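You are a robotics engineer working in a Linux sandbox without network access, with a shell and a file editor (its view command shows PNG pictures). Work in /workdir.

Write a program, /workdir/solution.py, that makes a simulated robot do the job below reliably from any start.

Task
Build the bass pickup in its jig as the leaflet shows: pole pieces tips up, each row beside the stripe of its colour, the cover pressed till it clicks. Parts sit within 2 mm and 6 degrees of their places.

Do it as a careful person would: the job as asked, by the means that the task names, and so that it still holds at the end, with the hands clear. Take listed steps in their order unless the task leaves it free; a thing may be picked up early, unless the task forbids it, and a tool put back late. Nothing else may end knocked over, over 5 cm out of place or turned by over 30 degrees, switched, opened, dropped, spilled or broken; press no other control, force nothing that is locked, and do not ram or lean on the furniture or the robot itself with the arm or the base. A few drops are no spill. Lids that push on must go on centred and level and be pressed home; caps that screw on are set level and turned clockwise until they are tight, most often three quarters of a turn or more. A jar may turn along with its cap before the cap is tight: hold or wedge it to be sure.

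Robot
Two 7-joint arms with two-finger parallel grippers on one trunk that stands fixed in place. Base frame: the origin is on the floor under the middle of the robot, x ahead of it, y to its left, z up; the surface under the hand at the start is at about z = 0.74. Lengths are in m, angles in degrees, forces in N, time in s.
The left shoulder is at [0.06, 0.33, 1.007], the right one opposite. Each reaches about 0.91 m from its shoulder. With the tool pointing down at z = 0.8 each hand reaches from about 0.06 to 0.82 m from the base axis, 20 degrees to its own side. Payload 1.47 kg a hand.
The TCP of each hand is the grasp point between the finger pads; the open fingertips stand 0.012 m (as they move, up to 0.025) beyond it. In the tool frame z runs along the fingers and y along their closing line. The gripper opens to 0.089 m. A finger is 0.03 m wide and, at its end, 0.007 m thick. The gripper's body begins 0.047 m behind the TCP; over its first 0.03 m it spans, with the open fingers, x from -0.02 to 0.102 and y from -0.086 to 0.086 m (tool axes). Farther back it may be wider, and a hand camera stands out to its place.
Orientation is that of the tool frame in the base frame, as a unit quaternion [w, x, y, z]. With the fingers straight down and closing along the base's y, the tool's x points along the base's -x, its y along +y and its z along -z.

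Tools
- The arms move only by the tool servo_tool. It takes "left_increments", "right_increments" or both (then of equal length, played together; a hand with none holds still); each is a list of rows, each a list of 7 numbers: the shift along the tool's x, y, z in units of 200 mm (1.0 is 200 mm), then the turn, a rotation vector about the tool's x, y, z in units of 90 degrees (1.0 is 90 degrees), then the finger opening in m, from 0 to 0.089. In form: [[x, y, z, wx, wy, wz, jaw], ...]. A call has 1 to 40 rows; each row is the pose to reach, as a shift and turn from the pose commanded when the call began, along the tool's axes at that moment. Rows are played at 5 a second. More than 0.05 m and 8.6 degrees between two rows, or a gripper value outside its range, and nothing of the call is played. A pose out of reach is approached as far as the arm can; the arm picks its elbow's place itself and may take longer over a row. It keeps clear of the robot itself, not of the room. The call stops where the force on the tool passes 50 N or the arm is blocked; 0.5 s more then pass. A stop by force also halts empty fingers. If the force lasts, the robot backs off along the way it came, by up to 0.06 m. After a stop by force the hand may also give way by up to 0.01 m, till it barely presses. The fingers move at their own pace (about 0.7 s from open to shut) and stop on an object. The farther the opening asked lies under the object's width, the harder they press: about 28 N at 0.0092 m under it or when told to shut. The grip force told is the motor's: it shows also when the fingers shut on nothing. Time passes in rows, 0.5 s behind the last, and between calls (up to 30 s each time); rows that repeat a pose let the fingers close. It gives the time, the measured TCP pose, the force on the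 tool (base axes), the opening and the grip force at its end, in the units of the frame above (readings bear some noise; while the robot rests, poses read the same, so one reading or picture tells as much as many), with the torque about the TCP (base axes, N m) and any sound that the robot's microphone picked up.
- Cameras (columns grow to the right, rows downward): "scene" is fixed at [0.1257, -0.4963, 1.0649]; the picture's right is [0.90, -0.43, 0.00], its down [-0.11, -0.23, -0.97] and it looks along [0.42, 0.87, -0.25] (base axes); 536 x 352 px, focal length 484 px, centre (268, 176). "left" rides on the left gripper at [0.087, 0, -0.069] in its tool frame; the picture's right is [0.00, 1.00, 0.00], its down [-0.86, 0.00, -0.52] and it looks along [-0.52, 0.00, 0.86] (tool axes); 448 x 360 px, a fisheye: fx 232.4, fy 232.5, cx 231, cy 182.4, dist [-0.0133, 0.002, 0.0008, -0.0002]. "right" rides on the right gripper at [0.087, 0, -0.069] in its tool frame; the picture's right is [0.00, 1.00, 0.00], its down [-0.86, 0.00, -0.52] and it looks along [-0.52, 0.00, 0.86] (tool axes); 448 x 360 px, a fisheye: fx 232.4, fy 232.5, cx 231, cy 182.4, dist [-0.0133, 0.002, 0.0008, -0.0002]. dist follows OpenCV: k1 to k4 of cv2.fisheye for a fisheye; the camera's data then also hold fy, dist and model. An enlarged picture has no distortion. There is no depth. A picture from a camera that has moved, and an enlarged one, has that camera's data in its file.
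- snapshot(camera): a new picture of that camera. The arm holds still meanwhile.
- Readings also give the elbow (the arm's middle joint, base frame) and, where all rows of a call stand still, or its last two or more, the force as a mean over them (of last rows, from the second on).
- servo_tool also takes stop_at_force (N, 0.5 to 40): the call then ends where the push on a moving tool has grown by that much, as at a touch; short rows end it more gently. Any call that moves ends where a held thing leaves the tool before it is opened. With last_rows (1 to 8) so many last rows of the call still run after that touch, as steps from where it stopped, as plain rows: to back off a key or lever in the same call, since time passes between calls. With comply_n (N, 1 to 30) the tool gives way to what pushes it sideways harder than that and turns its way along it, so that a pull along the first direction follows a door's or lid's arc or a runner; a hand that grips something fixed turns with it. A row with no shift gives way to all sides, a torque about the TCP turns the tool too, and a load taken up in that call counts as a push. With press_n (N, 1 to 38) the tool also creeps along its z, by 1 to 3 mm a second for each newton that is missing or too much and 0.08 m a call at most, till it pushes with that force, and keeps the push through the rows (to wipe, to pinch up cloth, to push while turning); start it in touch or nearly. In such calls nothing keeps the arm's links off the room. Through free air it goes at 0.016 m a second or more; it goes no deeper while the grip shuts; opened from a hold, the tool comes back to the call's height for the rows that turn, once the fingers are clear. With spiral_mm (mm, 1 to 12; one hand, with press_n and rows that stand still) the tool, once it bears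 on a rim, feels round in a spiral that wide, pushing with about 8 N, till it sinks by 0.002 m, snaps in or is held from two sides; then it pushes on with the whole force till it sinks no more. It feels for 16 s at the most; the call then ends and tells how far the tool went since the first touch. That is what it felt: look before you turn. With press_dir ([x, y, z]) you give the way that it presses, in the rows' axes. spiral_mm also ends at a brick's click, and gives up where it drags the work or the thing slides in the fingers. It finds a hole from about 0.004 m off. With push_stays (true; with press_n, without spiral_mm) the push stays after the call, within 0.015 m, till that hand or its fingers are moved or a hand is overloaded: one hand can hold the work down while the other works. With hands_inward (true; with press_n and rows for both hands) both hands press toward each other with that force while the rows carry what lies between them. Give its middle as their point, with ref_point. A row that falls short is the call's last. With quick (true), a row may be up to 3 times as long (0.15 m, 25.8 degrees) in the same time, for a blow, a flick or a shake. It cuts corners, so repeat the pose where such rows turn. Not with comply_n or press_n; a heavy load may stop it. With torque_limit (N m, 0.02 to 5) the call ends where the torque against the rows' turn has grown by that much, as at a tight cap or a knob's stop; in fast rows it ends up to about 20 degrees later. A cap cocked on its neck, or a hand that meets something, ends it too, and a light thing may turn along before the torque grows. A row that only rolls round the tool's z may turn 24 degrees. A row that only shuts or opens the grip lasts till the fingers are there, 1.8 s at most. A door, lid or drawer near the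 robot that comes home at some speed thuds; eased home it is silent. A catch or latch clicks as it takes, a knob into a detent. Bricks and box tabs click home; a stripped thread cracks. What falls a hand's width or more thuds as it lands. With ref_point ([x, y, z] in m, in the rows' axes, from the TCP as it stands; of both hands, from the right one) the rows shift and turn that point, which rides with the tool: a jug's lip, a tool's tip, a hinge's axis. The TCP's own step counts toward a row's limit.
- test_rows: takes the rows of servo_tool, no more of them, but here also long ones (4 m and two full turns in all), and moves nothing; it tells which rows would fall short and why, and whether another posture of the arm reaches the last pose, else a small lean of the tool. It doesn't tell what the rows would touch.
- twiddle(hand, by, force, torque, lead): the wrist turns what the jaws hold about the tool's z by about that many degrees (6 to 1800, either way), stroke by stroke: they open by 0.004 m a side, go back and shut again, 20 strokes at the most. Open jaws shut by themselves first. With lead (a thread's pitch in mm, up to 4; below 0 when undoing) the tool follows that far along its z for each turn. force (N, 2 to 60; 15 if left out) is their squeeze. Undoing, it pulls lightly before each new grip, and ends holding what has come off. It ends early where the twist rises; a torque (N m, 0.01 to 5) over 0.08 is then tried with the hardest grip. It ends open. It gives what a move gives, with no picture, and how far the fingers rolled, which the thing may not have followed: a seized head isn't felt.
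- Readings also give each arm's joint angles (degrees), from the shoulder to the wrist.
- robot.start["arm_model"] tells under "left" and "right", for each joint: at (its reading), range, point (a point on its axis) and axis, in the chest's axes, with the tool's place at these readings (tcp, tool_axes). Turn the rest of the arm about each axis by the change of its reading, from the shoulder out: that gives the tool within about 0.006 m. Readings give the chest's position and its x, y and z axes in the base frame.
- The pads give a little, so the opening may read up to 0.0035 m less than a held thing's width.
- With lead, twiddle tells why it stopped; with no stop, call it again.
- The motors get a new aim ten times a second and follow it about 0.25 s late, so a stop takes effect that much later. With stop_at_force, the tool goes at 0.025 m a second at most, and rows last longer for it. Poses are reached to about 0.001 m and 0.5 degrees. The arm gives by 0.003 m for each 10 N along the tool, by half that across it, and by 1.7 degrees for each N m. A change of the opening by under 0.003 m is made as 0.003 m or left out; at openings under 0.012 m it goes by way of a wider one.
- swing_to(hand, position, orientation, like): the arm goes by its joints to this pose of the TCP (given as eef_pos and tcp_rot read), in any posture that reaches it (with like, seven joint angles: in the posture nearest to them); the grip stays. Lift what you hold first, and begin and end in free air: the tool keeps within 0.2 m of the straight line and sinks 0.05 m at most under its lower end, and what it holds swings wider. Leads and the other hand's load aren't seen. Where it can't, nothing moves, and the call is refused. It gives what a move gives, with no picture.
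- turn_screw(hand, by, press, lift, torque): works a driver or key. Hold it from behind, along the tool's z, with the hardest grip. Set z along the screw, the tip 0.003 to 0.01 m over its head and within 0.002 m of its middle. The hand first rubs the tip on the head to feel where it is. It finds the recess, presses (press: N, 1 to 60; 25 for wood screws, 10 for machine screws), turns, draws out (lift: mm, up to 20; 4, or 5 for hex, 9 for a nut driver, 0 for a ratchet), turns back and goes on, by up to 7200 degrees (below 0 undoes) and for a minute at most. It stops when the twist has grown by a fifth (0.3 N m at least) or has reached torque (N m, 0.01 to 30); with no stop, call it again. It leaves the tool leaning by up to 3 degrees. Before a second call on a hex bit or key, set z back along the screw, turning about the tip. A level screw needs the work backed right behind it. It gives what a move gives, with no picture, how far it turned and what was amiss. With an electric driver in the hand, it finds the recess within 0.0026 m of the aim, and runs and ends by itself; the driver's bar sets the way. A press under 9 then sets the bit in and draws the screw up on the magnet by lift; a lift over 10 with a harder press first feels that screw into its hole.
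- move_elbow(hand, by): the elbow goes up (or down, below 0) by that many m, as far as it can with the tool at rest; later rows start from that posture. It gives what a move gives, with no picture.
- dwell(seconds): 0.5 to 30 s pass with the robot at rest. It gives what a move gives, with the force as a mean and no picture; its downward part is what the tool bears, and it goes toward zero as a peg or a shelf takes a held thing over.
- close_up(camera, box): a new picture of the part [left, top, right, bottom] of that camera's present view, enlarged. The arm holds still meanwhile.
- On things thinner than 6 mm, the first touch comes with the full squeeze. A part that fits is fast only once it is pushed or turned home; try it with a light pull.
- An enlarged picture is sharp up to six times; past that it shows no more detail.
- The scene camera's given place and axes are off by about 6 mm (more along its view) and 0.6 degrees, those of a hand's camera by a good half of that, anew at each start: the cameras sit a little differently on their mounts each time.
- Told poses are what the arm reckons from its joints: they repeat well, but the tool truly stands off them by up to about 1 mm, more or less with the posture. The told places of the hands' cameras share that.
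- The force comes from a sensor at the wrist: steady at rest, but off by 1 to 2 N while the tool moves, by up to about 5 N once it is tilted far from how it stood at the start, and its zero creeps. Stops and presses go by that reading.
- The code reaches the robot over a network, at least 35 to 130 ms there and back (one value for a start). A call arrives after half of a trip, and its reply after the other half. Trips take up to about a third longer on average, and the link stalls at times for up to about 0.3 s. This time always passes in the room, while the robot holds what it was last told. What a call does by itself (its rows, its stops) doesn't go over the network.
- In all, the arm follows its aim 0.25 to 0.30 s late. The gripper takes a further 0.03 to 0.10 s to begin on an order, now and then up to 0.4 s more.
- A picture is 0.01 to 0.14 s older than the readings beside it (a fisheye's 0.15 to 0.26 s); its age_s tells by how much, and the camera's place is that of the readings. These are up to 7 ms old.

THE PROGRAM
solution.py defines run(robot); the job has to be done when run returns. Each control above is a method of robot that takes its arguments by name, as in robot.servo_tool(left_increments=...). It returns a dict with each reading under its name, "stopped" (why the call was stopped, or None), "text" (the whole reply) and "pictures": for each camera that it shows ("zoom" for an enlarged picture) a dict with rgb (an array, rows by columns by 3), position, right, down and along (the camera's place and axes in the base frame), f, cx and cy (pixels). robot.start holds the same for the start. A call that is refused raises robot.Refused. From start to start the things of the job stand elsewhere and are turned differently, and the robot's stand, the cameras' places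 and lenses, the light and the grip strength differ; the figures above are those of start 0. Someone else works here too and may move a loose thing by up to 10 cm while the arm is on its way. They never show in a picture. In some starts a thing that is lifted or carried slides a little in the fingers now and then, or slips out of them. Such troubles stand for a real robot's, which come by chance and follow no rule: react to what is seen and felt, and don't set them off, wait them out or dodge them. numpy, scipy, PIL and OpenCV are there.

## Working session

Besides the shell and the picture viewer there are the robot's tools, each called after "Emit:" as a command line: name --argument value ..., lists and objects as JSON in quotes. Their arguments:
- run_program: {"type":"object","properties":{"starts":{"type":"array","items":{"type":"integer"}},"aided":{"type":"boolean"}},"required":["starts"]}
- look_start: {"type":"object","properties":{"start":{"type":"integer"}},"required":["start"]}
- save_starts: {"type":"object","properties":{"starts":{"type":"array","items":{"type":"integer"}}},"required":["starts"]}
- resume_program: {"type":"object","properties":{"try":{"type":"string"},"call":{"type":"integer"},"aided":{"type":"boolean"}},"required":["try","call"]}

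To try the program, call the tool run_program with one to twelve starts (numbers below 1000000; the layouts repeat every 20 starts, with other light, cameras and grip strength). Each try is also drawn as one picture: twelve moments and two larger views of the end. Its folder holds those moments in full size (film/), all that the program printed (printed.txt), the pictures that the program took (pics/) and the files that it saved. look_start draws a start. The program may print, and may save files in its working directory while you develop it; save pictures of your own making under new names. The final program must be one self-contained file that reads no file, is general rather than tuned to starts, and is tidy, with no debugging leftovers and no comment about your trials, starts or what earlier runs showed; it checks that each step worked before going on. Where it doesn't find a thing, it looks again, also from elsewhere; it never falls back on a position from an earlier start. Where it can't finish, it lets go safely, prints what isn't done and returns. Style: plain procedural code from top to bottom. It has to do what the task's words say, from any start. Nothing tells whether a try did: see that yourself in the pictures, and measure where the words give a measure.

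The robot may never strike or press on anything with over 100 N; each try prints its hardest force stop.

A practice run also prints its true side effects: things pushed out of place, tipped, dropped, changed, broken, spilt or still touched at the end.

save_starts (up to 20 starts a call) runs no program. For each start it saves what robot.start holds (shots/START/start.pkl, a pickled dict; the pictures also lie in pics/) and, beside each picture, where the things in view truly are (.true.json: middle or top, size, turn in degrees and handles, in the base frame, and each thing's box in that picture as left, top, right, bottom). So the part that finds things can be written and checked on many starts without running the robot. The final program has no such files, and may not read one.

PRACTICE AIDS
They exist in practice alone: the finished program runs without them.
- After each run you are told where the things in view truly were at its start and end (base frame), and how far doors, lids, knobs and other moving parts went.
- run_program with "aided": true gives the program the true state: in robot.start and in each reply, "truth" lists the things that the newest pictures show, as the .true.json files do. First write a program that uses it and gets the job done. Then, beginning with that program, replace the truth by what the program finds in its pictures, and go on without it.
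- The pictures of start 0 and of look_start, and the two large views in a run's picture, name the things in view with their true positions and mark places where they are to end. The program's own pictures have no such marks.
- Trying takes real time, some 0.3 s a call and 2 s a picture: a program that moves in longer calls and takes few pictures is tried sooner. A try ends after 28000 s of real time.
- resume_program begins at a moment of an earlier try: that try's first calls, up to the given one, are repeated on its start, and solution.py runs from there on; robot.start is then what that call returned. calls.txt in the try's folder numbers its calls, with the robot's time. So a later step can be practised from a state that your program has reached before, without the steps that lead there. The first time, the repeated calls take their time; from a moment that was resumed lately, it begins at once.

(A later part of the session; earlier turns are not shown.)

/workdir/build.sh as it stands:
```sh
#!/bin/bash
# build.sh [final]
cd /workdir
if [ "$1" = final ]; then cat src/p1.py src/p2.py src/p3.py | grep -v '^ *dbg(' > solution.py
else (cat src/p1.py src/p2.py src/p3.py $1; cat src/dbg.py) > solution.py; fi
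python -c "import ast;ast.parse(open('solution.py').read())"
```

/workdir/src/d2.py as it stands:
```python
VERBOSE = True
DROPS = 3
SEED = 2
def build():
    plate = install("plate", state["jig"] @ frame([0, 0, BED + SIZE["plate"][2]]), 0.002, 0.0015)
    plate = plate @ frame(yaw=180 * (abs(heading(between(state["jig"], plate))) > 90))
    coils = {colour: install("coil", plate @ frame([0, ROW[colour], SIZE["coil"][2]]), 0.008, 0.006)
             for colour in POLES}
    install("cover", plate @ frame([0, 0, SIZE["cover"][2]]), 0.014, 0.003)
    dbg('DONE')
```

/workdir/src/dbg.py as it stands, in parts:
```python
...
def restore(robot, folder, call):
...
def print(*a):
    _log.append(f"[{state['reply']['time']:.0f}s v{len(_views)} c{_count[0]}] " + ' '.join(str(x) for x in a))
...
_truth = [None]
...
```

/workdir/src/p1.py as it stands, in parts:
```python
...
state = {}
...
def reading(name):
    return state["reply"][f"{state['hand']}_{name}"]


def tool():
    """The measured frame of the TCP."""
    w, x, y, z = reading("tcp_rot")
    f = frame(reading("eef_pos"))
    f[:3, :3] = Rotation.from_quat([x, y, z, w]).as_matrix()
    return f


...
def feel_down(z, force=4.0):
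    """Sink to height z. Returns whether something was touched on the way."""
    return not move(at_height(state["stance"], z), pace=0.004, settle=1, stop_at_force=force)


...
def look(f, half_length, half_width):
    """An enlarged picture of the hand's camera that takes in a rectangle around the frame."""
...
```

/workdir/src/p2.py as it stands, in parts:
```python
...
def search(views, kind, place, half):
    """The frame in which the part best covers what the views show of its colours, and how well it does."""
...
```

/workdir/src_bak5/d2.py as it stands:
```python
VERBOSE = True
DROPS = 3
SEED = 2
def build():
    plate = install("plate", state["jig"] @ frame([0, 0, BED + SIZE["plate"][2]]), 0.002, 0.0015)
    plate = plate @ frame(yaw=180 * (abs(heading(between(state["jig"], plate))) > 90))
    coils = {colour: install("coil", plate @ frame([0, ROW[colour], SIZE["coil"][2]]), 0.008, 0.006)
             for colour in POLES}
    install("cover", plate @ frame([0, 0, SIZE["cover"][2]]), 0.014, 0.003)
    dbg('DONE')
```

```bash
cd /workdir && python dg.py 038 170 | head; sed -n '/gripped/,/first look/p' runs/038_start7/log.txt | head -24 | cut -c1-190; ls runs/038_start7/film | tr '\n' ' '
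```

```text
== 038_start7
  [349s v8 c274] hunt fit [609.6 172.6 752.4] tilt 90 yaw -96 TRUE err [-0.4 -1.4 1.4] tilt 90 yaw -95.0
  [369s v8 c286] set aside coil [0.436 0.188 0.740] [ 89. 1. -45.] True dz 0.146 [79.5, 30.9, -32.5, 165.7, 26.7, -45.1, -60.6]
  [377s v9 c293] first look coil [0.436 0.188 0.754] moved 0.006 [0.429 0.189 0.754] share 0.84
  [403s v12 c316] DONE
  [406s v12 c317] real 181 views 12
[358s v8 c280] gripped 0.014 25.3 dz -3.0642191218841486
[358s v8 c281]     servo_tool [0.6079, 0.1504, 0.8072] stopped: None J [38.5, 33.6, -23.6, 101.2, 17.4, 48.7, -88.9] F [0.2, 0.2, -0.8] []
[359s v8 c282]     swing_to [0.6127, 0.2074, 0.8375] stopped: None J [41.2, 31.0, -33.2, 102.8, 21.0, 52.5, -97.0] F [0.5, 0.1, -0.7] []
[360s v8 c282] route 1 [ 0.4183  0.1665  0.8371 89.3155  0.      0.    ] J [122.  15. -96. 142.  23.  42. -83.]
[360s v8 c283]     swing_to [0.4178, 0.1665, 0.8368] stopped: None J [122.0, 15.2, -96.8, 142.4, 23.1, 41.6, -83.4] F [0.5, 0.3, -0.6] []
[363s v8 c284]     servo_tool [0.4182, 0.1665, 0.8371] stopped: None J [120.8, 18.7, -72.1, 169.2, 35.0, -29.4, -72.4] F [0.2, 1.2, -0.9] []
[365s v8 c285]     swing_to [0.4178, 0.1663, 0.7861] stopped: None J [82.4, 26.4, -34.8, 166.8, 29.6, -42.7, -64.7] F [0.4, 1.1, -0.9] []
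[367s v8 c286]     servo_tool [0.4187, 0.1666, 0.7713] stopped: stopped in row 6 (left hand): the force on the tool changed by as much as was asked; the commanded pose now lies on the row's 
[369s v8 c286] set aside coil [0.436  0.188  0.7407] [ 89.   1. -45.] True dz 0.14649436705505003 [79.5, 30.9, -32.5, 165.7, 26.7, -45.1, -60.6]
[369s v8 c287]     servo_tool [0.4186, 0.1666, 0.7713] stopped: None J [79.4, 30.9, -32.5, 165.8, 26.7, -45.2, -60.6] F [0.0, 1.0, -0.5] []
[370s v8 c288]     servo_tool [0.4005, 0.1671, 0.7889] stopped: None J [85.8, 24.7, -34.2, 169.2, 33.6, -43.1, -65.2] F [0.3, 1.2, -0.9] []
[371s v8 c289]     servo_tool [0.4183, 0.166, 0.8368] stopped: None J [119.7, 19.8, -94.6, 141.8, 29.2, 43.5, -87.9] F [0.2, 0.1, -0.3] []
[374s v8 c290]     servo_tool [0.4182, 0.166, 0.8367] stopped: None J [119.7, 19.8, -94.6, 141.8, 29.2, 43.5, -87.9] F [0.3, 0.1, -0.2] []
[375s v8 c290] route 1 [ 0.4364  0.223   0.8397 89.3155  0.      0.    ] J [116.  15. -99. 143.  23.  42. -92.]
[375s v8 c291]     swing_to [0.4363, 0.2235, 0.8391] stopped: None J [115.9, 15.5, -99.5, 142.8, 23.3, 42.1, -92.5] F [0.1, 0.3, -0.2] []
[376s v8 c292]     dwell [0.4362, 0.223, 0.8392] stopped: None J [115.9, 15.7, -99.4, 142.8, 23.4, 42.1, -92.3] F [0.4, 0.2, -0.2] []
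[377s v9 c293] first look coil [0.436  0.188  0.7547] moved 0.0063 [0.4299 0.1897 0.7543] share 0.84
[385s v10 c299] gripped 0.0224 26.3 dz 0.33712928151496957
[385s v10 c300]     servo_tool [0.43, 0.1901, 0.8133] stopped: None J [101.7, 11.6, -79.8, 143.1, 19.4, 36.4, -85.7] F [0.1, 0.1, -0.9] []
[386s v10 c301]     swing_to [0.4362, 0.223, 0.8394] stopped: None J [115.5, 15.7, -99.0, 142.6, 23.1, 42.4, -92.1] F [0.2, 0.3, -0.7] []
[387s v10 c301] route 1 [ 0.54    0.1695  0.8456 89.5195  0.0005  0.    ] J [ 60.  22. -45. 118.  20.  48. -86.]
[387s v10 c302]     swing_to [0.54, 0.1697, 0.8455] stopped: None J [61.5, 22.1, -45.7, 117.6, 20.9, 48.6, -86.9] F [0.1, 0.3, -0.8] []
[389s v10 c303]     swing_to [0.5396, 0.1698, 0.8169] stopped: None J [56.9, 24.3, -40.3, 118.7, 22.1, 44.6, -87.6] F [0.1, 0.4, -0.7] []
[390s v10 c304]     dwell [0.5396, 0.1696, 0.8173] stopped: None J [56.9, 24.2, -40.4, 118.7, 22.1, 44.6, -87.6] F [0.1, 0.3, -0.5] []
00_312s.png 01_312s.png 02_330s.png 03_330s.png 04_348s.png 05_348s.png 06_367s.png 07_367s.png 08_387s.png 09_387s.png 10_406s.png 11_406s.png 
```

View /workdir/runs/038_start7/film.png

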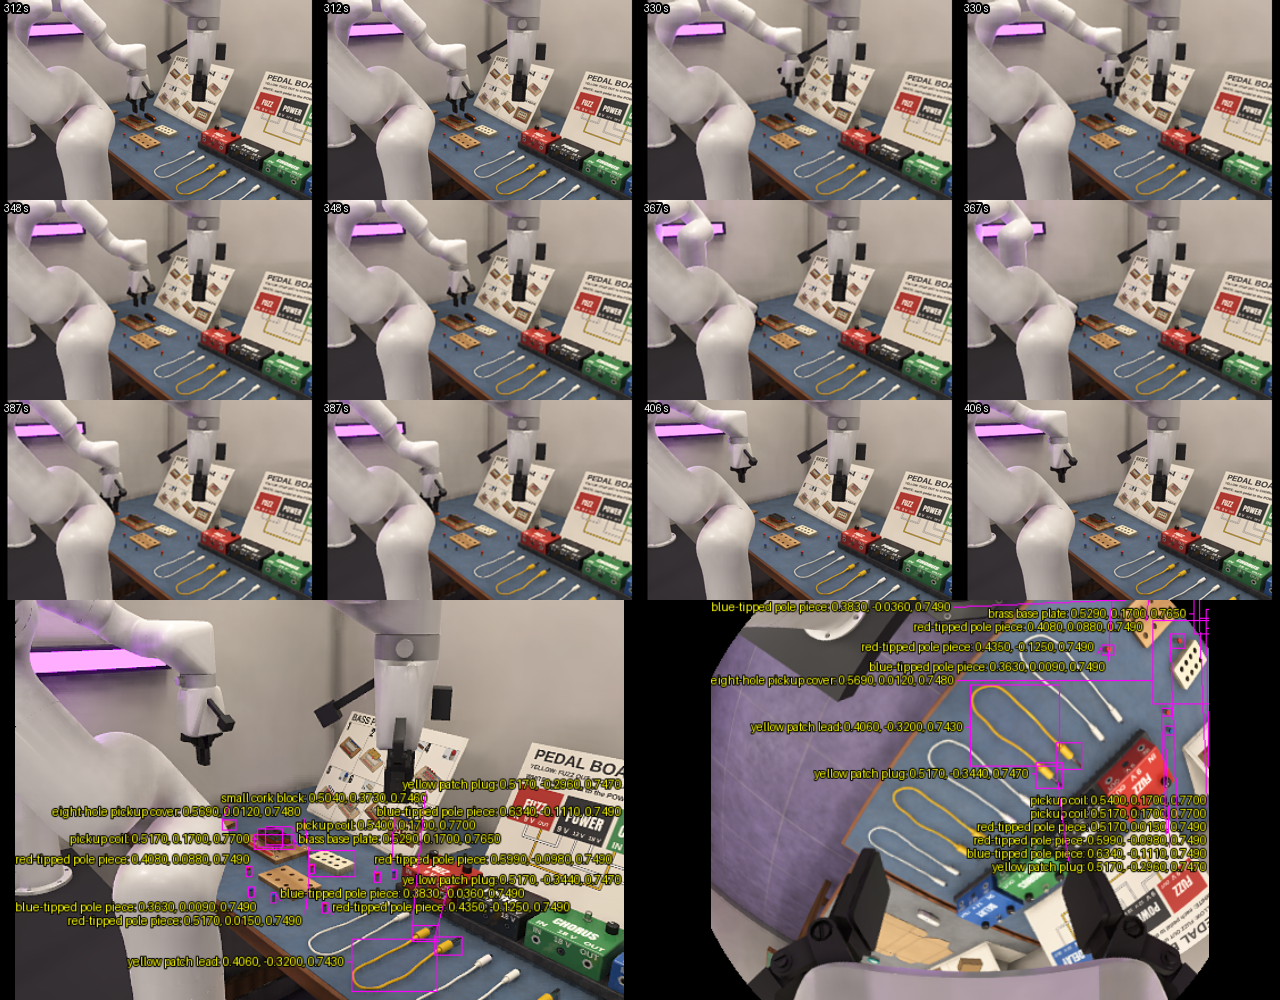

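```bash
cd /workdir && sed -i 's/DROPS = 3/DROPS = 2/; s/SEED = 2/SEED = 3/' src/d2.py && ./build.sh src/d2.py
```

```text
(no output)
```

Emit:
run_program --starts '[1,4,10,13,17,19]' --aided true

```text
start 1: the program ran to its end; ended at 601 s after 469 calls; force stops 0; side effects: none; picture: runs/039_start1/film.png
truly, at the start (base frame, m): brass base plate middle [0.538, 0.349, 0.757], turned -117.0 degrees; pickup coil middle [0.682, 0.183, 0.747], turned -57.0 degrees; pickup coil middle [0.423, 0.189, 0.747], turned -155.0 degrees; red-tipped pole piece middle [0.446, 0.121, 0.749], turned 42.0 degrees; blue-tipped pole piece middle [0.59, 0.024, 0.749], turned 47.0 degrees; blue-tipped pole piece middle [0.452, -0.036, 0.745], turned -92.0 degrees; red-tipped pole piece middle [0.567, -0.016, 0.749], turned 21.0 degrees; blue-tipped pole piece middle [0.603, 0.084, 0.749], turned -84.0 degrees; red-tipped pole piece middle [0.525, 0.028, 0.754], turned -90.0 degrees; red-tipped pole piece middle [0.63, 0.044, 0.749], turned 103.0 degrees; blue-tipped pole piece middle [0.529, -0.099, 0.749], turned 168.0 degrees; eight-hole pickup cover middle [0.656, -0.041, 0.748], turned -72.0 degrees; magnet block middle [0.507, 0.012, 0.745], turned -90.0 degrees; white power lead middle [0.466, -0.21, 0.742]; white power plug middle [0.577, -0.186, 0.745], turned 90.0 degrees; white power plug middle [0.577, -0.234, 0.745], turned 90.0 degrees
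truly, at the end (base frame, m): brass base plate middle [0.578, 0.17, 0.765], turned -90.0 degrees; pickup coil middle [0.567, 0.17, 0.77], turned -90.0 degrees; pickup coil middle [0.59, 0.17, 0.77], turned -90.0 degrees; red-tipped pole piece middle [0.446, 0.121, 0.749], turned 42.0 degrees; blue-tipped pole piece middle [0.59, 0.024, 0.749], turned 47.0 degrees; blue-tipped pole piece middle [0.452, -0.036, 0.745], turned -92.0 degrees; red-tipped pole piece middle [0.567, -0.016, 0.749], turned 21.0 degrees; blue-tipped pole piece middle [0.603, 0.084, 0.749], turned -84.0 degrees; red-tipped pole piece middle [0.525, 0.028, 0.754], turned -90.0 degrees; red-tipped pole piece middle [0.63, 0.044, 0.749], turned 103.0 degrees; blue-tipped pole piece middle [0.529, -0.099, 0.749], turned 168.0 degrees; eight-hole pickup cover middle [0.578, 0.17, 0.771], turned -89.0 degrees; small cork block middle [0.538, 0.349, 0.746], turned -117.0 degrees; yellow patch lead middle [0.457, -0.32, 0.743]; magnet block middle [0.507, 0.012, 0.745], turned -90.0 degrees; white power lead middle [0.466, -0.21, 0.742]
solution.py:1596: RuntimeWarning: invalid value encountered in arccos
  s = f"{(c * 1000).round(1)} tilt {np.degrees(np.arccos(f[2, 2])):.0f} yaw {np.degrees(np.arctan2(a[1], a[0])):.0f}"

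start 4: the program ran to its end; ended at 461 s after 350 calls; force stops 0; side effects: none; picture: runs/039_start4/film.png
truly, at the start (base frame, m): brass base plate middle [0.553, 0.215, 0.757], turned -117.0 degrees; pickup coil middle [0.265, 0.293, 0.747], turned -145.0 degrees; pickup coil middle [0.349, 0.411, 0.747], turned 6.0 degrees; red-tipped pole piece middle [0.487, 0.079, 0.749], turned -119.0 degrees; blue-tipped pole piece middle [0.334, 0.187, 0.749], turned 135.0 degrees; blue-tipped pole piece middle [0.475, -0.044, 0.749], turned 62.0 degrees; red-tipped pole piece middle [0.429, -0.071, 0.749], turned 69.0 degrees; blue-tipped pole piece middle [0.327, 0.221, 0.749], turned 152.0 degrees; red-tipped pole piece middle [0.448, 0.045, 0.749], turned -94.0 degrees; red-tipped pole piece middle [0.258, 0.057, 0.749], turned 42.0 degrees; blue-tipped pole piece middle [0.415, -0.014, 0.749], turned 67.0 degrees; eight-hole pickup cover middle [0.553, 0.076, 0.748], turned -118.0 degrees; magnet block middle [0.348, 0.0, 0.745], turned -90.0 degrees; white power plug middle [0.427, -0.186, 0.745], turned 90.0 degrees; white power lead middle [0.316, -0.21, 0.742]; white power plug middle [0.427, -0.234, 0.745], turned 90.0 degrees
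truly, at the end (base frame, m): brass base plate middle [0.429, 0.169, 0.765], turned -90.0 degrees; pickup coil middle [0.44, 0.169, 0.77], turned -90.0 degrees; pickup coil middle [0.417, 0.169, 0.77], turned -90.0 degrees; red-tipped pole piece middle [0.487, 0.079, 0.749], turned -119.0 degrees; blue-tipped pole piece middle [0.369, 0.222, 0.745], turned 53.0 degrees; blue-tipped pole piece middle [0.475, -0.044, 0.749], turned 62.0 degrees; red-tipped pole piece middle [0.429, -0.071, 0.749], turned 69.0 degrees; blue-tipped pole piece middle [0.327, 0.221, 0.749], turned 152.0 degrees; red-tipped pole piece middle [0.448, 0.045, 0.749], turned -94.0 degrees; red-tipped pole piece middle [0.258, 0.057, 0.749], turned 42.0 degrees; blue-tipped pole piece middle [0.415, -0.014, 0.749], turned 67.0 degrees; eight-hole pickup cover middle [0.429, 0.169, 0.771], turned -91.0 degrees; small cork block middle [0.553, 0.215, 0.746], turned -117.0 degrees; yellow patch plug middle [0.417, -0.344, 0.747], turned 90.0 degrees; yellow patch plug middle [0.417, -0.296, 0.747], turned 90.0 degrees; yellow patch lead middle [0.306, -0.32, 0.743]

start 10: the program ran to its end; ended at 627 s after 535 calls; force stops 0; side effects: none; picture: runs/039_start10/film.png
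truly, at the start (base frame, m): brass base plate middle [0.617, 0.336, 0.757], turned -108.0 degrees; pickup coil middle [0.482, 0.391, 0.747], turned -137.0 degrees; pickup coil middle [0.37, 0.41, 0.747], turned 39.0 degrees; red-tipped pole piece middle [0.448, 0.129, 0.749], turned -29.0 degrees; blue-tipped pole piece middle [0.43, 0.015, 0.754], turned -90.0 degrees; blue-tipped pole piece middle [0.366, 0.099, 0.749], turned 73.0 degrees; red-tipped pole piece middle [0.561, 0.034, 0.749], turned -166.0 degrees; blue-tipped pole piece middle [0.43, 0.045, 0.754], turned -125.0 degrees; red-tipped pole piece middle [0.426, 0.198, 0.749], turned 113.0 degrees; red-tipped pole piece middle [0.533, -0.041, 0.749], turned -95.0 degrees; blue-tipped pole piece middle [0.504, -0.065, 0.749], turned 85.0 degrees; eight-hole pickup cover middle [0.608, -0.05, 0.748], turned 9.0 degrees; white power plug middle [0.527, -0.186, 0.745], turned 90.0 degrees; white power plug middle [0.527, -0.234, 0.745], turned 90.0 degrees; white power lead middle [0.416, -0.21, 0.742]; magnet block middle [0.448, 0.0, 0.745], turned -90.0 degrees
truly, at the end (base frame, m): brass base plate middle [0.529, 0.17, 0.765], turned -90.0 degrees; pickup coil middle [0.517, 0.17, 0.77], turned 90.0 degrees; pickup coil middle [0.372, 0.171, 0.747], turned -57.0 degrees; red-tipped pole piece middle [0.448, 0.129, 0.749], turned -29.0 degrees; blue-tipped pole piece middle [0.43, 0.015, 0.754], turned -90.0 degrees; blue-tipped pole piece middle [0.366, 0.099, 0.749], turned 73.0 degrees; red-tipped pole piece middle [0.561, 0.034, 0.749], turned -166.0 degrees; blue-tipped pole piece middle [0.43, 0.045, 0.754], turned -125.0 degrees; red-tipped pole piece middle [0.426, 0.198, 0.749],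 turned 113.0 degrees; red-tipped pole piece middle [0.533, -0.041, 0.749], turned -95.0 degrees; blue-tipped pole piece middle [0.504, -0.065, 0.749], turned 85.0 degrees; eight-hole pickup cover middle [0.608, -0.05, 0.748], turned 9.0 degrees; small cork block middle [0.617, 0.336, 0.746], turned -108.0 degrees; yellow patch lead middle [0.407, -0.32, 0.743]; yellow patch plug middle [0.517, -0.344, 0.747], turned 90.0 degrees; yellow patch plug middle [0.517, -0.296, 0.747], turned 90.0 degrees

start 13: the program ran to its end; ended at 824 s after 620 calls; force stops 0; side effects: none; picture: runs/039_start13/film.png
truly, at the start (base frame, m): brass base plate middle [0.606, 0.335, 0.757], turned -116.0 degrees; pickup coil middle [0.417, 0.395, 0.747], turned 84.0 degrees; pickup coil middle [0.511, 0.332, 0.747], turned -91.0 degrees; red-tipped pole piece middle [0.345, 0.098, 0.749], turned -102.0 degrees; blue-tipped pole piece middle [0.384, 0.029, 0.749], turned 100.0 degrees; blue-tipped pole piece middle [0.43, -0.015, 0.754], turned -90.0 degrees; red-tipped pole piece middle [0.52, -0.022, 0.749], turned -173.0 degrees; blue-tipped pole piece middle [0.344, 0.13, 0.749], turned -4.0 degrees; red-tipped pole piece middle [0.377, 0.097, 0.749], turned 37.0 degrees; red-tipped pole piece middle [0.382, -0.032, 0.749], turned 69.0 degrees; blue-tipped pole piece middle [0.517, -0.065, 0.749], turned 25.0 degrees; eight-hole pickup cover middle [0.608, 0.007, 0.748], turned -66.0 degrees; magnet block middle [0.448, 0.0, 0.745], turned -90.0 degrees; white power lead middle [0.416, -0.21, 0.742]; white power plug middle [0.527, -0.186, 0.745], turned 90.0 degrees; white power plug middle [0.527, -0.234, 0.745], turned 90.0 degrees
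truly, at the end (base frame, m): brass base plate middle [0.528, 0.17, 0.765], turned -90.0 degrees; pickup coil middle [0.54, 0.17, 0.77], turned 89.0 degrees; pickup coil middle [0.516, 0.17, 0.77], turned -91.0 degrees; red-tipped pole piece middle [0.345, 0.098, 0.749], turned -102.0 degrees; blue-tipped pole piece middle [0.384, 0.029, 0.749], turned 100.0 degrees; blue-tipped pole piece middle [0.43, -0.015, 0.754], turned -90.0 degrees; red-tipped pole piece middle [0.52, -0.022, 0.749], turned -173.0 degrees; blue-tipped pole piece middle [0.344, 0.13, 0.749], turned -4.0 degrees; red-tipped pole piece middle [0.377, 0.097, 0.749], turned 37.0 degrees; red-tipped pole piece middle [0.382, -0.032, 0.749], turned 69.0 degrees; blue-tipped pole piece middle [0.517, -0.065, 0.749], turned 25.0 degrees; eight-hole pickup cover middle [0.422, 0.173, 0.748], turned -94.0 degrees; small cork block middle [0.606, 0.334, 0.746], turned -116.0 degrees; yellow patch lead middle [0.406, -0.32, 0.743]; yellow patch plug middle [0.517, -0.344, 0.747], turned 90.0 degrees; yellow patch plug middle [0.517, -0.296, 0.747], turned 90.0 degrees

start 17: the program ran to its end; ended at 658 s after 508 calls; force stops 1, the hardest at 50 N; side effects: none; picture: runs/039_start17/film.png
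truly, at the start (base frame, m): brass base plate middle [0.504, 0.459, 0.757], turned -110.0 degrees; pickup coil middle [0.38, 0.353, 0.747], turned -48.0 degrees; pickup coil middle [0.373, 0.517, 0.747], turned -51.0 degrees; red-tipped pole piece middle [0.36, 0.261, 0.749], turned -109.0 degrees; blue-tipped pole piece middle [0.324, 0.218, 0.749], turned -62.0 degrees; blue-tipped pole piece middle [0.281, 0.121, 0.749], turned 31.0 degrees; red-tipped pole piece middle [0.308, 0.051, 0.749], turned 62.0 degrees; blue-tipped pole piece middle [0.374, 0.188, 0.749], turned -60.0 degrees; red-tipped pole piece middle [0.608, 0.131, 0.749], turned 156.0 degrees; red-tipped pole piece middle [0.373, 0.032, 0.749], turned 145.0 degrees; blue-tipped pole piece middle [0.422, -0.031, 0.749], turned -101.0 degrees; eight-hole pickup cover middle [0.525, 0.096, 0.748], turned -88.0 degrees; white power plug middle [0.477, -0.086, 0.745], turned 90.0 degrees; magnet block middle [0.398, 0.1, 0.745], turned -90.0 degrees; white power plug middle [0.477, -0.134, 0.745], turned 90.0 degrees; white power lead middle [0.366, -0.11, 0.742]
truly, at the end (base frame, m): brass base plate middle [0.479, 0.27, 0.765], turned -90.0 degrees; pickup coil middle [0.467, 0.27, 0.77], turned -90.0 degrees; pickup coil middle [0.49, 0.27, 0.77], turned -90.0 degrees; red-tipped pole piece middle [0.36, 0.261, 0.749], turned -109.0 degrees; blue-tipped pole piece middle [0.324, 0.218, 0.749], turned -62.0 degrees; blue-tipped pole piece middle [0.281, 0.121, 0.749], turned 31.0 degrees; red-tipped pole piece middle [0.308, 0.051, 0.749], turned 62.0 degrees; blue-tipped pole piece middle [0.374, 0.188, 0.749], turned -60.0 degrees; red-tipped pole piece middle [0.608, 0.131, 0.749],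 turned 156.0 degrees; red-tipped pole piece middle [0.373, 0.032, 0.749], turned 145.0 degrees; blue-tipped pole piece middle [0.422, -0.031, 0.749], turned -101.0 degrees; eight-hole pickup cover middle [0.479, 0.27, 0.771], turned -90.0 degrees; magnet block middle [0.398, 0.1, 0.745], turned -90.0 degrees; small cork block middle [0.504, 0.459, 0.746], turned -110.0 degrees; white power plug middle [0.477, -0.305, 0.745], turned 90.0 degrees; yellow patch lead middle [0.356, -0.22, 0.743]

start 19: the program ran to its end; ended at 627 s after 460 calls; force stops 0; side effects: none; picture: runs/039_start19/film.png
truly, at the start (base frame, m): brass base plate middle [0.482, 0.336, 0.757], turned -105.0 degrees; pickup coil middle [0.551, 0.221, 0.747], turned 108.0 degrees; pickup coil middle [0.374, 0.4, 0.747], turned 75.0 degrees; red-tipped pole piece middle [0.348, 0.181, 0.749], turned -99.0 degrees; blue-tipped pole piece middle [0.447, 0.013, 0.749], turned -98.0 degrees; blue-tipped pole piece middle [0.515, -0.02, 0.749], turned -174.0 degrees; red-tipped pole piece middle [0.476, -0.084, 0.749], turned -112.0 degrees; blue-tipped pole piece middle [0.313, 0.168, 0.749], turned -14.0 degrees; red-tipped pole piece middle [0.285, 0.107, 0.749], turned 86.0 degrees; red-tipped pole piece middle [0.493, 0.074, 0.749], turned 116.0 degrees; blue-tipped pole piece middle [0.339, 0.092, 0.749], turned -176.0 degrees; eight-hole pickup cover middle [0.549, 0.099, 0.748], turned -95.0 degrees; white power plug middle [0.427, -0.186, 0.745], turned 90.0 degrees; white power plug middle [0.427, -0.234, 0.745], turned 90.0 degrees; magnet block middle [0.348, 0.0, 0.745], turned -90.0 degrees; yellow patch plug middle [0.417, -0.296, 0.747], turned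 90.0 degrees
truly, at the end (base frame, m): brass base plate middle [0.428, 0.17, 0.765], turned -90.0 degrees; pickup coil middle [0.44, 0.17, 0.77], turned 90.0 degrees; pickup coil middle [0.416, 0.17, 0.77], turned 90.0 degrees; red-tipped pole piece middle [0.348, 0.181, 0.749], turned -99.0 degrees; blue-tipped pole piece middle [0.447, 0.013, 0.749], turned -98.0 degrees; blue-tipped pole piece middle [0.515, -0.02, 0.749], turned -174.0 degrees; red-tipped pole piece middle [0.476, -0.084, 0.749], turned -112.0 degrees; blue-tipped pole piece middle [0.313, 0.168, 0.749], turned -14.0 degrees; red-tipped pole piece middle [0.285, 0.107, 0.749], turned 86.0 degrees; red-tipped pole piece middle [0.493, 0.074, 0.749], turned 116.0 degrees; blue-tipped pole piece middle [0.339, 0.092, 0.749], turned -176.0 degrees; eight-hole pickup cover middle [0.428, 0.17, 0.771], turned -90.0 degrees; small cork block middle [0.482, 0.336, 0.746], turned -105.0 degrees; yellow patch plug middle [0.417, -0.344, 0.747], turned 90.0 degrees; yellow patch plug middle [0.417, -0.296, 0.747], turned 90.0 degrees; yellow patch lead middle [0.307, -0.32, 0.743]
```

```bash
cd /workdir && for s in 10 13 17; do python dg.py 039_start$s 130 | grep -v "held \|second look" | cut -c1-140| head -48; done
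```

```text
== 039_start10
  [73s v18 c60] DROP plate put_in 0.24 [-0.1 0.0 38.3]
  [82s v19 c66] inspect plate [ 0.158 -1.824 -0. ] 1.3 coloured 0.99 share 0.78
  [86s v19 c70] plate felt 1.2
  [103s v22 c86] DROP coil travel 0.08 [-215.3 -23.1 86.6]
  [144s v30 c115] hunt fit [503.6 401.5 747.8] tilt 0 yaw 36 TRUE err [-0.4 -0.5 0.8] tilt 0 yaw -144.0
  [159s v30 c125] DROP coil put_in 0.27 [ 0.8 -13.2 86.0]
  [168s v31 c131] inspect coil [-0.577 1.835 0.000] -0.31 coloured 0.86 share 0.88
  [176s v32 c138] inspect coil [-0.503 1.804 -0. ] -1.65 coloured 0.86 share 0.61
  [190s v34 c151] DROP coil travel 0.31 [-154.4 -125.6 88.3]
  [231s v42 c179] hunt fit [412.2 317.2 747.9] tilt 0 yaw 32 TRUE err [ 0.2 -0.8 0.9] tilt 0 yaw 32.0
  [240s v42 c186] DROP coil take 0.35 [-147.8 -115.6 29.9]
  [280s v50 c215] hunt fit [412.5 317.1 747.8] tilt 0 yaw 32 TRUE err [ 0.5 -0.9 0.8] tilt 0 yaw 32.0
  [293s v50 c224] LOST coil 0.012 [0.495 0.275 0.845]
  [329s v58 c251] hunt fit [491.8 298.4 748.3] tilt 0 yaw -138 TRUE err [-0.2 -0.6 1.3] tilt 0 yaw 42.0
  [350s v60 c269] down coil 1 touched True left 12.72 xy [-0.749 0.373] F [0.0, 0.1, -0.2]
  [353s v61 c273] down coil 2 touched True left 12.7 xy [0.166 0.507] F [0.1, 0.2, 0.4]
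  [356s v62 c277] down coil 3 touched True left 12.59 xy [0.200 0.074] F [0.2, 0.5, 0.8]
  [360s v63 c281] down coil 4 touched True left 12.47 xy [0.744 0.579] F [0.4, 0.4, 0.1]
  [363s v64 c285] down coil 5 touched True left 12.26 xy [-0.703 -0.339] F [0.3, 0.3, 0.2]
  [366s v65 c289] down coil 6 touched True left 12.37 xy [0.333 1.288] F [0.3, 0.4, 0.6]
  [370s v66 c293] down coil 7 touched True left 12.16 xy [ 0.264 -1.07 ] F [0.0, 0.6, 0.4]
  [378s v66 c298] set aside coil [0.372 0.172 0.740] [123. -0. 0.] True dz -0.356 [113.9, 13.4, -82.4, 152.7, 28.8, 28.4, -51.0]
  [405s v70 c323] down coil 1 touched True left 12.19 xy [-0.002 -0.337] F [0.4, 0.3, 0.2]
  [408s v71 c327] down coil 2 touched True left 12.09 xy [0.494 0.727] F [0.2, 0.4, 0.5]
  [411s v72 c331] down coil 3 touched True left 12.01 xy [0.519 0.402 ] F [0.0, 0.3, 1.1]
  [415s v73 c335] down coil 4 touched True left 11.62 xy [1.647 0.079] F [0.5, 0.3, 0.2]
  [418s v74 c339] down coil 5 touched True left 11.83 xy [-0.09 -0.021] F [0.6, 0.1, 0.0]
  [421s v75 c343] down coil 6 touched True left 11.75 xy [0.656 0.967] F [0.2, 0.4, 0.2]
  [425s v76 c347] down coil 7 touched True left 11.67 xy [ 0.431 -1.159] F [0.4, 0.1, -0.3]
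  [428s v76 c349] LOST coil 0.012 [0.373 0.172 0.836]
  [462s v84 c376] hunt fit [377.9 174.6 748.1] tilt 0 yaw 24 TRUE err [-0.1 -0.4 1.1] tilt 0 yaw -156.0
  [484s v86 c394] down coil 1 touched True left 13.01 xy [0.604 0.235 ] F [0.3, 1.3, 1.7]
  [488s v87 c398] down coil 2 touched True left 12.79 xy [0.587 1.15 ] F [0.1, 0.6, -0.3]
  [491s v88 c402] down coil 3 touched True left 12.59 xy [ 0.354 -0.212] F [0.1, 0.7, 0.5]
  [494s v89 c406] down coil 4 touched True left 12.46 xy [ 0.759 -0.125 ] F [0.2, 0.6, 0.5]
  [497s v90 c410] down coil 5 touched True left 12.44 xy [-0.433 -0.366] F [0.2, 0.9, 0.4]
  [501s v91 c414] down coil 6 touched True left 12.42 xy [0.551 1.799] F [-0.1, 0.6, 0.4]
  [504s v92 c418] down coil 7 touched True left 12.31 xy [ 0.205 -0.851] F [0.2, 0.9, 0.5]
  [512s v92 c423] set aside coil [0.372 0.172 0.740] [123. -0. 0.] True dz -0.123 [113.7, 13.4, -82.4, 152.5, 28.8, 28.8, -51.1]
  [539s v96 c448] down coil 1 touched True left 12.78 xy [0.218 0.069] F [0.3, 0.7, 0.2]
  [542s v97 c452] down coil 2 touched True left 12.97 xy [0.263 1.277] F [0.4, 0.7, -0.1]
  [546s v98 c456] down coil 3 touched True left 12.56 xy [0.546 0.125] F [0.2, 0.8, 0.1]
  [549s v99 c460] down coil 4 touched True left 12.35 xy [0.875 0.188] F [0.2, 0.6, 0.0]
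  [552s v100 c464] down coil 5 touched True left 12.25 xy [-0.020 -0.377] F [-0.1, 0.7, 0.0]
  [555s v101 c468] down coil 6 touched True left 11.95 xy [0.373 1.672] F [0.3, 0.7, 0.0]
  [559s v102 c472] down coil 7 touched True left 11.95 xy [ 0.462 -0.625] F [0.1, 0.4, 0.4]
  [567s v102 c477] set aside coil [0.372 0.172 0.740] [123. 0. 0.] True dz -0.265 [113.7, 13.3, -82.1, 152.7, 28.4, 28.4, -50.7]
== 039_start13
  [71s v18 c60] DROP plate put_in 0.97 [ 0.7 1.4 30.6]
  [98s v22 c85] DROP coil take 0.67 [-186.526 -16.4 73.0]
  [137s v30 c113] hunt fit [509.7 351.2 748.5] tilt 0 yaw -91 TRUE err [-0.3 0.2 1.5] tilt 0 yaw -91.0
  [147s v30 c122] DROP coil travel 0.28 [-154.841 -15.2 83.7]
  [187s v38 c150] hunt fit [511.7 332. 748.5] tilt 0 yaw 88 TRUE err [-0.3 0. 1.5] tilt 0 yaw -92.0
  [228s v42 c187] DROP coil travel 1.0 [-121.8 -47.0 98.8]
  [269s v50 c215] hunt fit [525.8 306.5 748.6] tilt 0 yaw 123 TRUE err [-0.2 -0.5 1.6] tilt 180 yaw 123.0
  [280s v50 c224] DROP coil travel 0.66 [-56.5 1.6 88.4]
  [289s v51 c230] inspect coil [-0.304 -0.140 0.000] 0.07 coloured 0.0 share 0.33
  [322s v59 c255] hunt fit [550. 291.2 748.9] tilt 0 yaw 172 TRUE err [-0. 0.2 1.9] tilt 0 yaw 172.0
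  [363s v63 c291] DROP cover travel 0.72 [35.9 19.4 91.8]
  [372s v64 c297] inspect cover [ 1.382 -0.229 -0. ] -0.51 coloured 0.19 share 0.32
  [406s v72 c322] hunt fit [555.4 115.3 771.3] tilt 25 yaw -76 TRUE err [-0.6 0.3 1.3] tilt 26 yaw -76.0
  [427s v72 c334] set aside cover [0.42 0.172 0.740] [86. 21. 0.] True dz 0.205 [76.0, 17.8, -58.3, 143.9, 64.7, 39.6, -130.0]
  [446s v74 c350] DROP cover travel 0.69 [-11.9 -31.3 91.8]
  [452s v74 c354] servo_tool [0.528, 0.192, 0.853] stopped: stopped in row 3 (left hand): the arm was blocked (forearm on something 
  [453s v75 c355] inspect cover [ 1.105 0.060 -0.000] -0.24 coloured 0.0 share 0.36
  [454s v75 c356] NO ROUTE [ 0.465 0.200 0.890 90. 0. 0. ]
  [454s v75 c356] NO ROUTE [ 0.591 0.200 0.890 90. 0. 0. ]
  [454s v75 c356] NO ROUTE [ 0.591 0.140 0.890 270. 0. 0. ]
  [454s v75 c356] NO ROUTE [ 0.465 0.140 0.890 270. 0. 0. ]
  [454s v75 c356] hunt cover 0 False merit 0
  [454s v75 c356] NO ROUTE [ 0.487 0.35 0.980 90. 0. 0. ]
  [454s v75 c356] NO ROUTE [ 0.487 0.26 0.980 90. 0. 0. ]
  [454s v75 c356] NO ROUTE [ 0.487 0.07 0.980 90. 0. 0. ]
  [478s v81 c372] hunt cover 4 [421.6 189.6 774.9] tilt 108 yaw 71 TRUE err [ 17.6 -12.4 26.9] tilt 180 yaw -110.0 merit 0.12
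  [514s v89 c396] hunt fit [404.4 201.5 755. ] tilt 12 yaw -109 TRUE err [ 0.4 -0.5 7. ] tilt 180 yaw -110.0
  [532s v89 c408] set aside cover [0.42 0.172 0.740] [86. -1. 0.] True dz 1.505 [83.6, 17.4, -56.2, 143.3, 27.2, 30.1, -89.2]
  [539s v90 c415] not sighted cover [0.42 0.172 0.756]
  [573s v98 c440] hunt fit [419.6 172.8 758.6] tilt 0 yaw -94
  [583s v98 c446] LOST cover 0.041 [0.419 0.172 0.78 ]
  [620s v106 c474] hunt fit [423. 172.8 758.9] tilt 0 yaw 86
  [630s v106 c480] LOST cover 0.041 [0.423 0.182 0.780]
  [668s v114 c508] hunt fit [423. 172.8 758.7] tilt 0 yaw 86
  [678s v114 c514] LOST cover 0.041 [0.422 0.163 0.780]
  [715s v122 c542] hunt fit [423. 172.8 759.6] tilt 0 yaw -94
  [725s v122 c548] LOST cover 0.041 [0.424 0.195 0.781]
  [762s v130 c576] hunt fit [422.8 172.9 759.1] tilt 0 yaw 86
  [772s v130 c582] LOST cover 0.041 [0.421 0.151 0.781 ]
  [809s v138 c610] hunt fit [423. 172.7 759.1] tilt 0 yaw -94
  [819s v138 c616] LOST cover 0.041 [0.425 0.204 0.780]
  [821s v138 c618] Not done: red pole 1, red pole 2, red pole 3, red pole 4, blue pole 1, blue pole 2, blue pole 3, blue pole 4, cov
  [824s v138 c620] real 1143 views 138
== 039_start17
  [68s v17 c56] DROP plate travel 0.38 [-136.5 23.4 79.7]
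  [109s v25 c84] hunt fit [532.3 417.1 748.8] tilt 14 yaw 70 TRUE err [-0.7 0.1 -2.2] tilt 14 yaw -110.0
  [126s v25 c96] set aside plate [0.596 0.268 0.740] [103. 0. 0.] True dz -0.155 [33.4, 35.1, -25.7, 108.4, 22.1, 41.2, -81.4]
  [142s v27 c112] DROP plate travel 0.34 [-20.8 72.9 74.1]
  [151s v28 c118] inspect plate [0. 0. 0.] -0.0 coloured 0.0 share 0.0
  [185s v36 c143] hunt fit [583.1 300.7 743. ] tilt 0 yaw 104 TRUE err [ 0.1 -0.3 -2. ] tilt 0 yaw -76.0
  [206s v38 c161] down plate 1 touched True left 0.79 xy [ 0.763 -0.069] F [0.0, -0.1, 0.4]
  [229s v41 c183] DROP coil travel 0.52 [-52.7 -64.0 89.1]
  [238s v42 c189] inspect coil [ 0.319 -0.248 0. ] 0.28 coloured 0.0 share 0.36
  [271s v50 c214] hunt fit [406.5 325.3 752.4] tilt 89 yaw 81 TRUE err [-0.5 -1.7 1.4] tilt 90 yaw -100.0
  [288s v50 c224] REFUSED swing_to {'position': ([0.339, 0.307, 0.786]), 'like': ([ 54.116, 24.032, -39.442, 130.584, -0.196, 73.28 
  [291s v50 c226] set aside coil [0.324 0.316 0.740] [237. -0. -45.] True dz 0.485 [145.0, -32.9, -128.9, 128.4, -32.9, 82.0, 99.1]
  [303s v51 c233] first look coil [0.324 0.316 0.754] moved 0.008 [0.330 0.310 0.753] share 0.79
  [311s v52 c242] DROP coil travel 0.6 [-30.4 -60.2 90.5]
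  [321s v53 c248] inspect coil [ 0.233 -0.307 -0. ] 0.16 coloured 0.0 share 0.34
  [354s v61 c273] hunt fit [406.8 299. 748.4] tilt 4 yaw 102 TRUE err [-0.2 -0. 1.4] tilt 180 yaw 101.0
  [374s v61 c285] set aside coil [0.372 0.348 0.740] [243. 0. 0.] True dz -0.127 [126.2, 11.8, -118.2, 162.9, 25.0, 25.0, 48.0]
  [421s v67 c327] DROP coil travel 0.48 [-116.7 -58.0 94.8]
  [461s v75 c355] hunt fit [415.4 402.4 748.5] tilt 0 yaw 146 TRUE err [-0.6 0.4 1.5] tilt 0 yaw -34.0
  [500s v79 c389] DROP cover take 0.3 [174.06 46.6 24.8]
  [540s v87 c418] hunt fit [524.8 95.8 749.2] tilt 0 yaw -88 TRUE err [-0.2 -0.2 1.2] tilt 0 yaw -88.0
  [551s v87 c427] DROP cover travel 0.79 [21.6 10.395 90.9]
  [560s v88 c433] inspect cover [0.807 0.397 0. ] 0.46 coloured 0.34 share 0.22
  [595s v96 c458] hunt fit [491.6 219.9 776.2] tilt 25 yaw -105 TRUE err [-0.4 -0.1 1.2] tilt 26 yaw -105.0
  [614s v96 c470] servo_tool [0.368, 0.320, 0.765] stopped: stopped in row 7 (left hand): the force on the tool passed its limit at 
  [616s v96 c470] set aside cover [0.356 0.348 0.740] [113. 12. 0.] True dz -0.419 [109.9, 10.7, -105.9, 161.3, 54.5, 26.0, -112.8]
  [654s v99 c503] cover felt 0.3
  [656s v100 c506] DONE
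  [658s v100 c507] real 967 views 100
```

```bash
cd /workdir && sed -n '/c348\]/,/c360\]/p' runs/039_start13/log.txt | cut -c1-330 | head -24; echo; sed -n '/c464\]/,/c472\]/p' runs/039_start17/log.txt | cut -c1-420 | head -16
```

```text
[444s v74 c348]     servo_tool [0.422, 0.1718, 0.7957] stopped: None J [-82.6, -15.9, 108.4, 143.0, 27.1, 35.1, -89.8] F [0.4, 0.0, 0.4] []
[445s v74 c349]     swing_to [0.4223, 0.2068, 0.8418] stopped: None J [-51.1, -13.3, 70.5, 144.5, 19.2, 41.6, -89.4] F [0.3, 0.1, -0.2] []
[446s v74 c349] route 1 [ 0.5287  0.1709  0.8467 89.5898 -0.0032  0.    ] J [-115.  -20.  132.  120.   20.   48.  -86.]
[446s v74 c350] DROP cover ['swing', '<genexpr>', 'travel'] 0.69 [-11.9456 -31.3616  91.8696]
[446s v74 c351]     swing_to [0.5286, 0.1706, 0.8589] stopped: dropped on purpose J [-36.1, 23.0, 58.5, 119.2, -25.1, 51.1, -56.9] F [0.2, -0.2, 0.2] []
[450s v74 c351]    off plan [-115.  -20.  132.  120.   20.   48.  -86.] [ 79.  43. -73.  -1. -46.   3.  29.]
[450s v74 c351] LOST cover 0.0416 [0.5286 0.1706 0.8589]
[450s v74 c352]     servo_tool [0.5281, 0.1713, 0.8709] stopped: None J [-37.3, 21.5, 59.8, 118.8, -23.3, 52.4, -58.1] F [0.2, 0.2, 0.1] []
[451s v74 c353]     servo_tool [0.5294, 0.1708, 0.8708] stopped: None J [-37.1, 21.7, 59.7, 118.5, -23.5, 52.5, -58.0] F [0.2, -0.1, 0.1] []
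[452s v74 c354]     servo_tool [0.5281, 0.1924, 0.8531] stopped: stopped in row 3 (left hand): the arm was blocked (forearm on something outside); the commanded pose is now the measured one J [-38.3, 21.9, 57.8, 121.0, -24.7, 49.9, -58.1] F [0.2, 0.0, 0.2] []
[453s v75 c355] inspect cover [ 1.1053  0.0605 -0.0001] -0.24 coloured 0.0 share 0.36
[453s v75 c356]     servo_tool [0.5281, 0.1925, 0.8532] stopped: None J [-38.2, 21.9, 57.8, 121.0, -24.8, 50.0, -58.0] F [0.2, -0.2, 0.2] []
[454s v75 c356] NO ROUTE [ 0.4656  0.2006  0.8909 90.      0.      0.    ]
[454s v75 c356] NO ROUTE [ 0.5916  0.2006  0.8909 90.      0.      0.    ]
[454s v75 c356] NO ROUTE [  0.5916   0.1406   0.8909 270.       0.       0.    ]
[454s v75 c356] NO ROUTE [  0.4656   0.1406   0.8909 270.       0.       0.    ]
[454s v75 c356] hunt cover 0 False merit 0
[454s v75 c356] NO ROUTE [ 0.4875  0.35    0.9809 90.      0.      0.    ]
[454s v75 c356] NO ROUTE [ 0.4875  0.26    0.9809 90.      0.      0.    ]
[454s v75 c356] NO ROUTE [ 0.4875  0.07    0.9809 90.      0.      0.    ]
[454s v75 c356] route 1 [ 0.4875 -0.12    0.9809 90.      0.      0.    ] J [ 66.  33. -28.  73.  15.  78. -52.]
[454s v75 c357]     swing_to [0.4877, -0.1204, 0.9817] stopped: None J [63.5, 32.6, -25.0, 72.6, 13.4, 77.7, -50.9] F [0.1, 0.1, 0.1] []
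[460s v75 c358]     dwell [0.4878, -0.1201, 0.9815] stopped: None J [63.5, 32.6, -25.0, 72.6, 13.3, 77.7, -50.9] F [0.3, 0.1, 0.1] []
[461s v77 c360] route 1 [ 0.5045  0.22    0.8909 90.      0.      0.    ] J [ 90.  15. -79. 126.  19.  53. -90.]

[606s v96 c464]     servo_tool [0.4841, 0.1902, 0.7764] stopped: None J [69.3, 24.0, -49.9, 132.1, 31.7, 36.3, -104.4] F [-0.2, -0.1, 1.6] []
[607s v96 c464] gripped 0.054 27.9 dz -2.787345137160391
[607s v96 c465]     servo_tool [0.4835, 0.19, 0.8363] stopped: None J [80.0, 15.0, -62.4, 131.6, 19.7, 43.1, -96.1] F [-0.8, 0.3, 1.0] []
[608s v96 c466]     swing_to [0.4977, 0.2545, 0.8607] stopped: None J [81.2, 12.8, -72.7, 130.8, 17.0, 46.7, -102.8] F [-1.0, 0.1, 0.5] []
[609s v96 c466] route 1 [  0.3682   0.32     0.8273 113.4606   0.       0.    ] J [ 142.   22. -136.  159.   24.   40.  -82.]
[609s v96 c467]     swing_to [0.3676, 0.3202, 0.8269] stopped: None J [137.7, 23.7, -132.0, 159.2, 27.6, 40.3, -85.1] F [-1.0, 0.2, 0.6] []
[611s v96 c468]     servo_tool [0.3686, 0.3201, 0.8277] stopped: None J [142.2, 22.8, -142.3, 161.5, 40.5, 39.7, -100.7] F [-1.1, 0.2, 0.9] []
[613s v96 c469]     swing_to [0.3685, 0.32, 0.7802] stopped: None J [114.9, 18.0, -110.9, 160.9, 56.4, 33.1, -112.9] F [-1.0, 0.3, 1.2] []
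[614s v96 c470]     servo_tool [0.3685, 0.3204, 0.7652] stopped: stopped in row 7 (left hand): the force on the tool passed its limit at 50 N (the readings are from after the stop); the commanded pose is now the measured one J [109.9, 10.7, -105.9, 161.3, 54.5, 26.0, -112.8] F [-2.6, 0.5, 2.9] []
[616s v96 c470] set aside cover [0.356  0.348  0.7408] [113.  12.   0.] True dz -0.41982663967943257 [109.9, 10.7, -105.9, 161.3, 54.5, 26.0, -112.8]
[616s v96 c471]     servo_tool [0.3685, 0.3203, 0.7652] stopped: None J [109.9, 10.7, -105.9, 161.3, 54.6, 26.0, -112.9] F [-1.1, 0.0, 1.0] []
[617s v96 c472]     servo_tool [0.3693, 0.3207, 0.7902] stopped: None J [116.4, 21.9, -113.2, 160.7, 57.5, 37.3, -113.8] F [-1.3, -0.2, 1.1] []
```

```bash
cd /workdir && python - <<'E'
import glob,re,collections,numpy as np
I=collections.defaultdict(list);F=collections.defaultdict(list)
for f in sorted(glob.glob('runs/029*/log.txt')+glob.glob('runs/03[01]*/log.txt')):
    for l in open(f):
        m=re.search(r'inspect (\w+) \[([^\]]*)\] (\S+) coloured (\S+) share (\S+)',l)
        if m and float(m[4])>0.4 and float(m[5])>0.4: I[m[1]].append([*map(float,m[2].split()[:2]),float(m[3]),float(m[4]),float(m[5])])
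        m=re.search(r'\] (\w+) felt (\S+)',l)
        if m: F[m[1]].append(float(m[2]))
np.set_printoptions(precision=2,suppress=True)
for k in I: a=np.array(I[k]); print(k,len(a),'mean',a.mean(0),'sd',a.std(0),'min',a.min(0),'max',a.max(0),'| felt',np.percentile(F[k],[0,10,50,90,100]))
E
grep "felt\|inspect" runs/039_start10/log.txt | head -8 | cut -c1-150
```

```text
plate 19 mean [ 0.05 -0.4   0.01  0.99  0.84] sd [0.33 0.27 0.21 0.02 0.07] min [-0.6  -0.71 -0.34  0.94  0.74] max [0.78 0.2  0.51 1.   0.99] | felt [-0.3  -0.2   0.    0.22  0.3 ]
coil 36 mean [-0.33 -0.44 -0.08  0.86  0.89] sd [0.53 0.3  0.33 0.02 0.05] min [-1.15 -1.06 -1.03  0.82  0.76] max [0.99 0.34 0.52 0.89 0.96] | felt [-0.5 -0.3  0.   0.2  0.4]
red 72 mean [ 0.08 -0.11  0.    0.97  0.85] sd [0.48 0.34 0.   0.02 0.14] min [-0.95 -1.33  0.    0.83  0.58] max [1.87 0.93 0.   1.   1.  ] | felt [-0.4  -0.29  0.    0.19  0.3 ]
blue 72 mean [ 0.11 -0.29  0.    0.98  0.76] sd [0.42 0.29 0.   0.01 0.16] min [-0.9  -1.18 -0.    0.95  0.53] max [ 1.3   0.52 -0.    1.    1.  ] | felt [-0.6 -0.3 -0.1  0.1  0.3]
cover 18 mean [ 0.06 -0.15  0.04  0.69  0.88] sd [0.4  0.38 0.27 0.   0.03] min [-0.85 -0.74 -0.48  0.68  0.83] max [0.69 1.06 0.55 0.7  0.93] | felt [0.2  0.37 0.5  0.8  0.9 ]
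[37s v7 c26] calib z 754.3116829069811 felt 752.9330901930099
[82s v19 c66] inspect plate [ 0.1582 -1.8241 -0.    ] 1.3 coloured 0.99 share 0.78
[86s v19 c70] plate felt 1.2
[89s v20 c73] inspect plate [ 0.5381 -1.1919 -0.0001] 1.38 coloured 0.98 share 0.73
[168s v31 c131] inspect coil [-0.5772  1.8352  0.0001] -0.31 coloured 0.86 share 0.88
[173s v31 c135] coil felt 0.5
[176s v32 c138] inspect coil [-0.5031  1.8042 -0.    ] -1.65 coloured 0.86 share 0.61
```

```bash
cd /workdir && cat > src/t9.py <<'E'
VERBOSE = True
def run(robot):
    restore(robot, '039_start17', 469)
    s = state['stance']
    print('grip', state['held'][1].round(4).tolist(), reading('opening'))
    v = look(tool() @ state['held'][1], 0.08, 0.08)
    print([t for t in _truth[0] if 'cover' in t['name']])
    for k in range(1, 10):
        hit = feel_down(s[2] - 0.002 * k, 3)
        print(k, hit, reading('opening'), reading('wrist_torque'))
    v = look(tool() @ state['held'][1], 0.08, 0.08)
    print([t for t in _truth[0] if 'cover' in t['name']])
E
./build.sh src/t9.py; sed -n '467,471p' runs/039_start17/calls.txt; ls runs/039_start17
```

```text
467 611.2 s swing_to
468 612.6 s servo_tool
469 614.1 s swing_to
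470 615.9 s servo_tool
471 617.1 s servo_tool
calls.txt
film
film.png
log.txt
pics
printed.txt
snaps.pkl
solution.py
state.pkl
views.pkl
```

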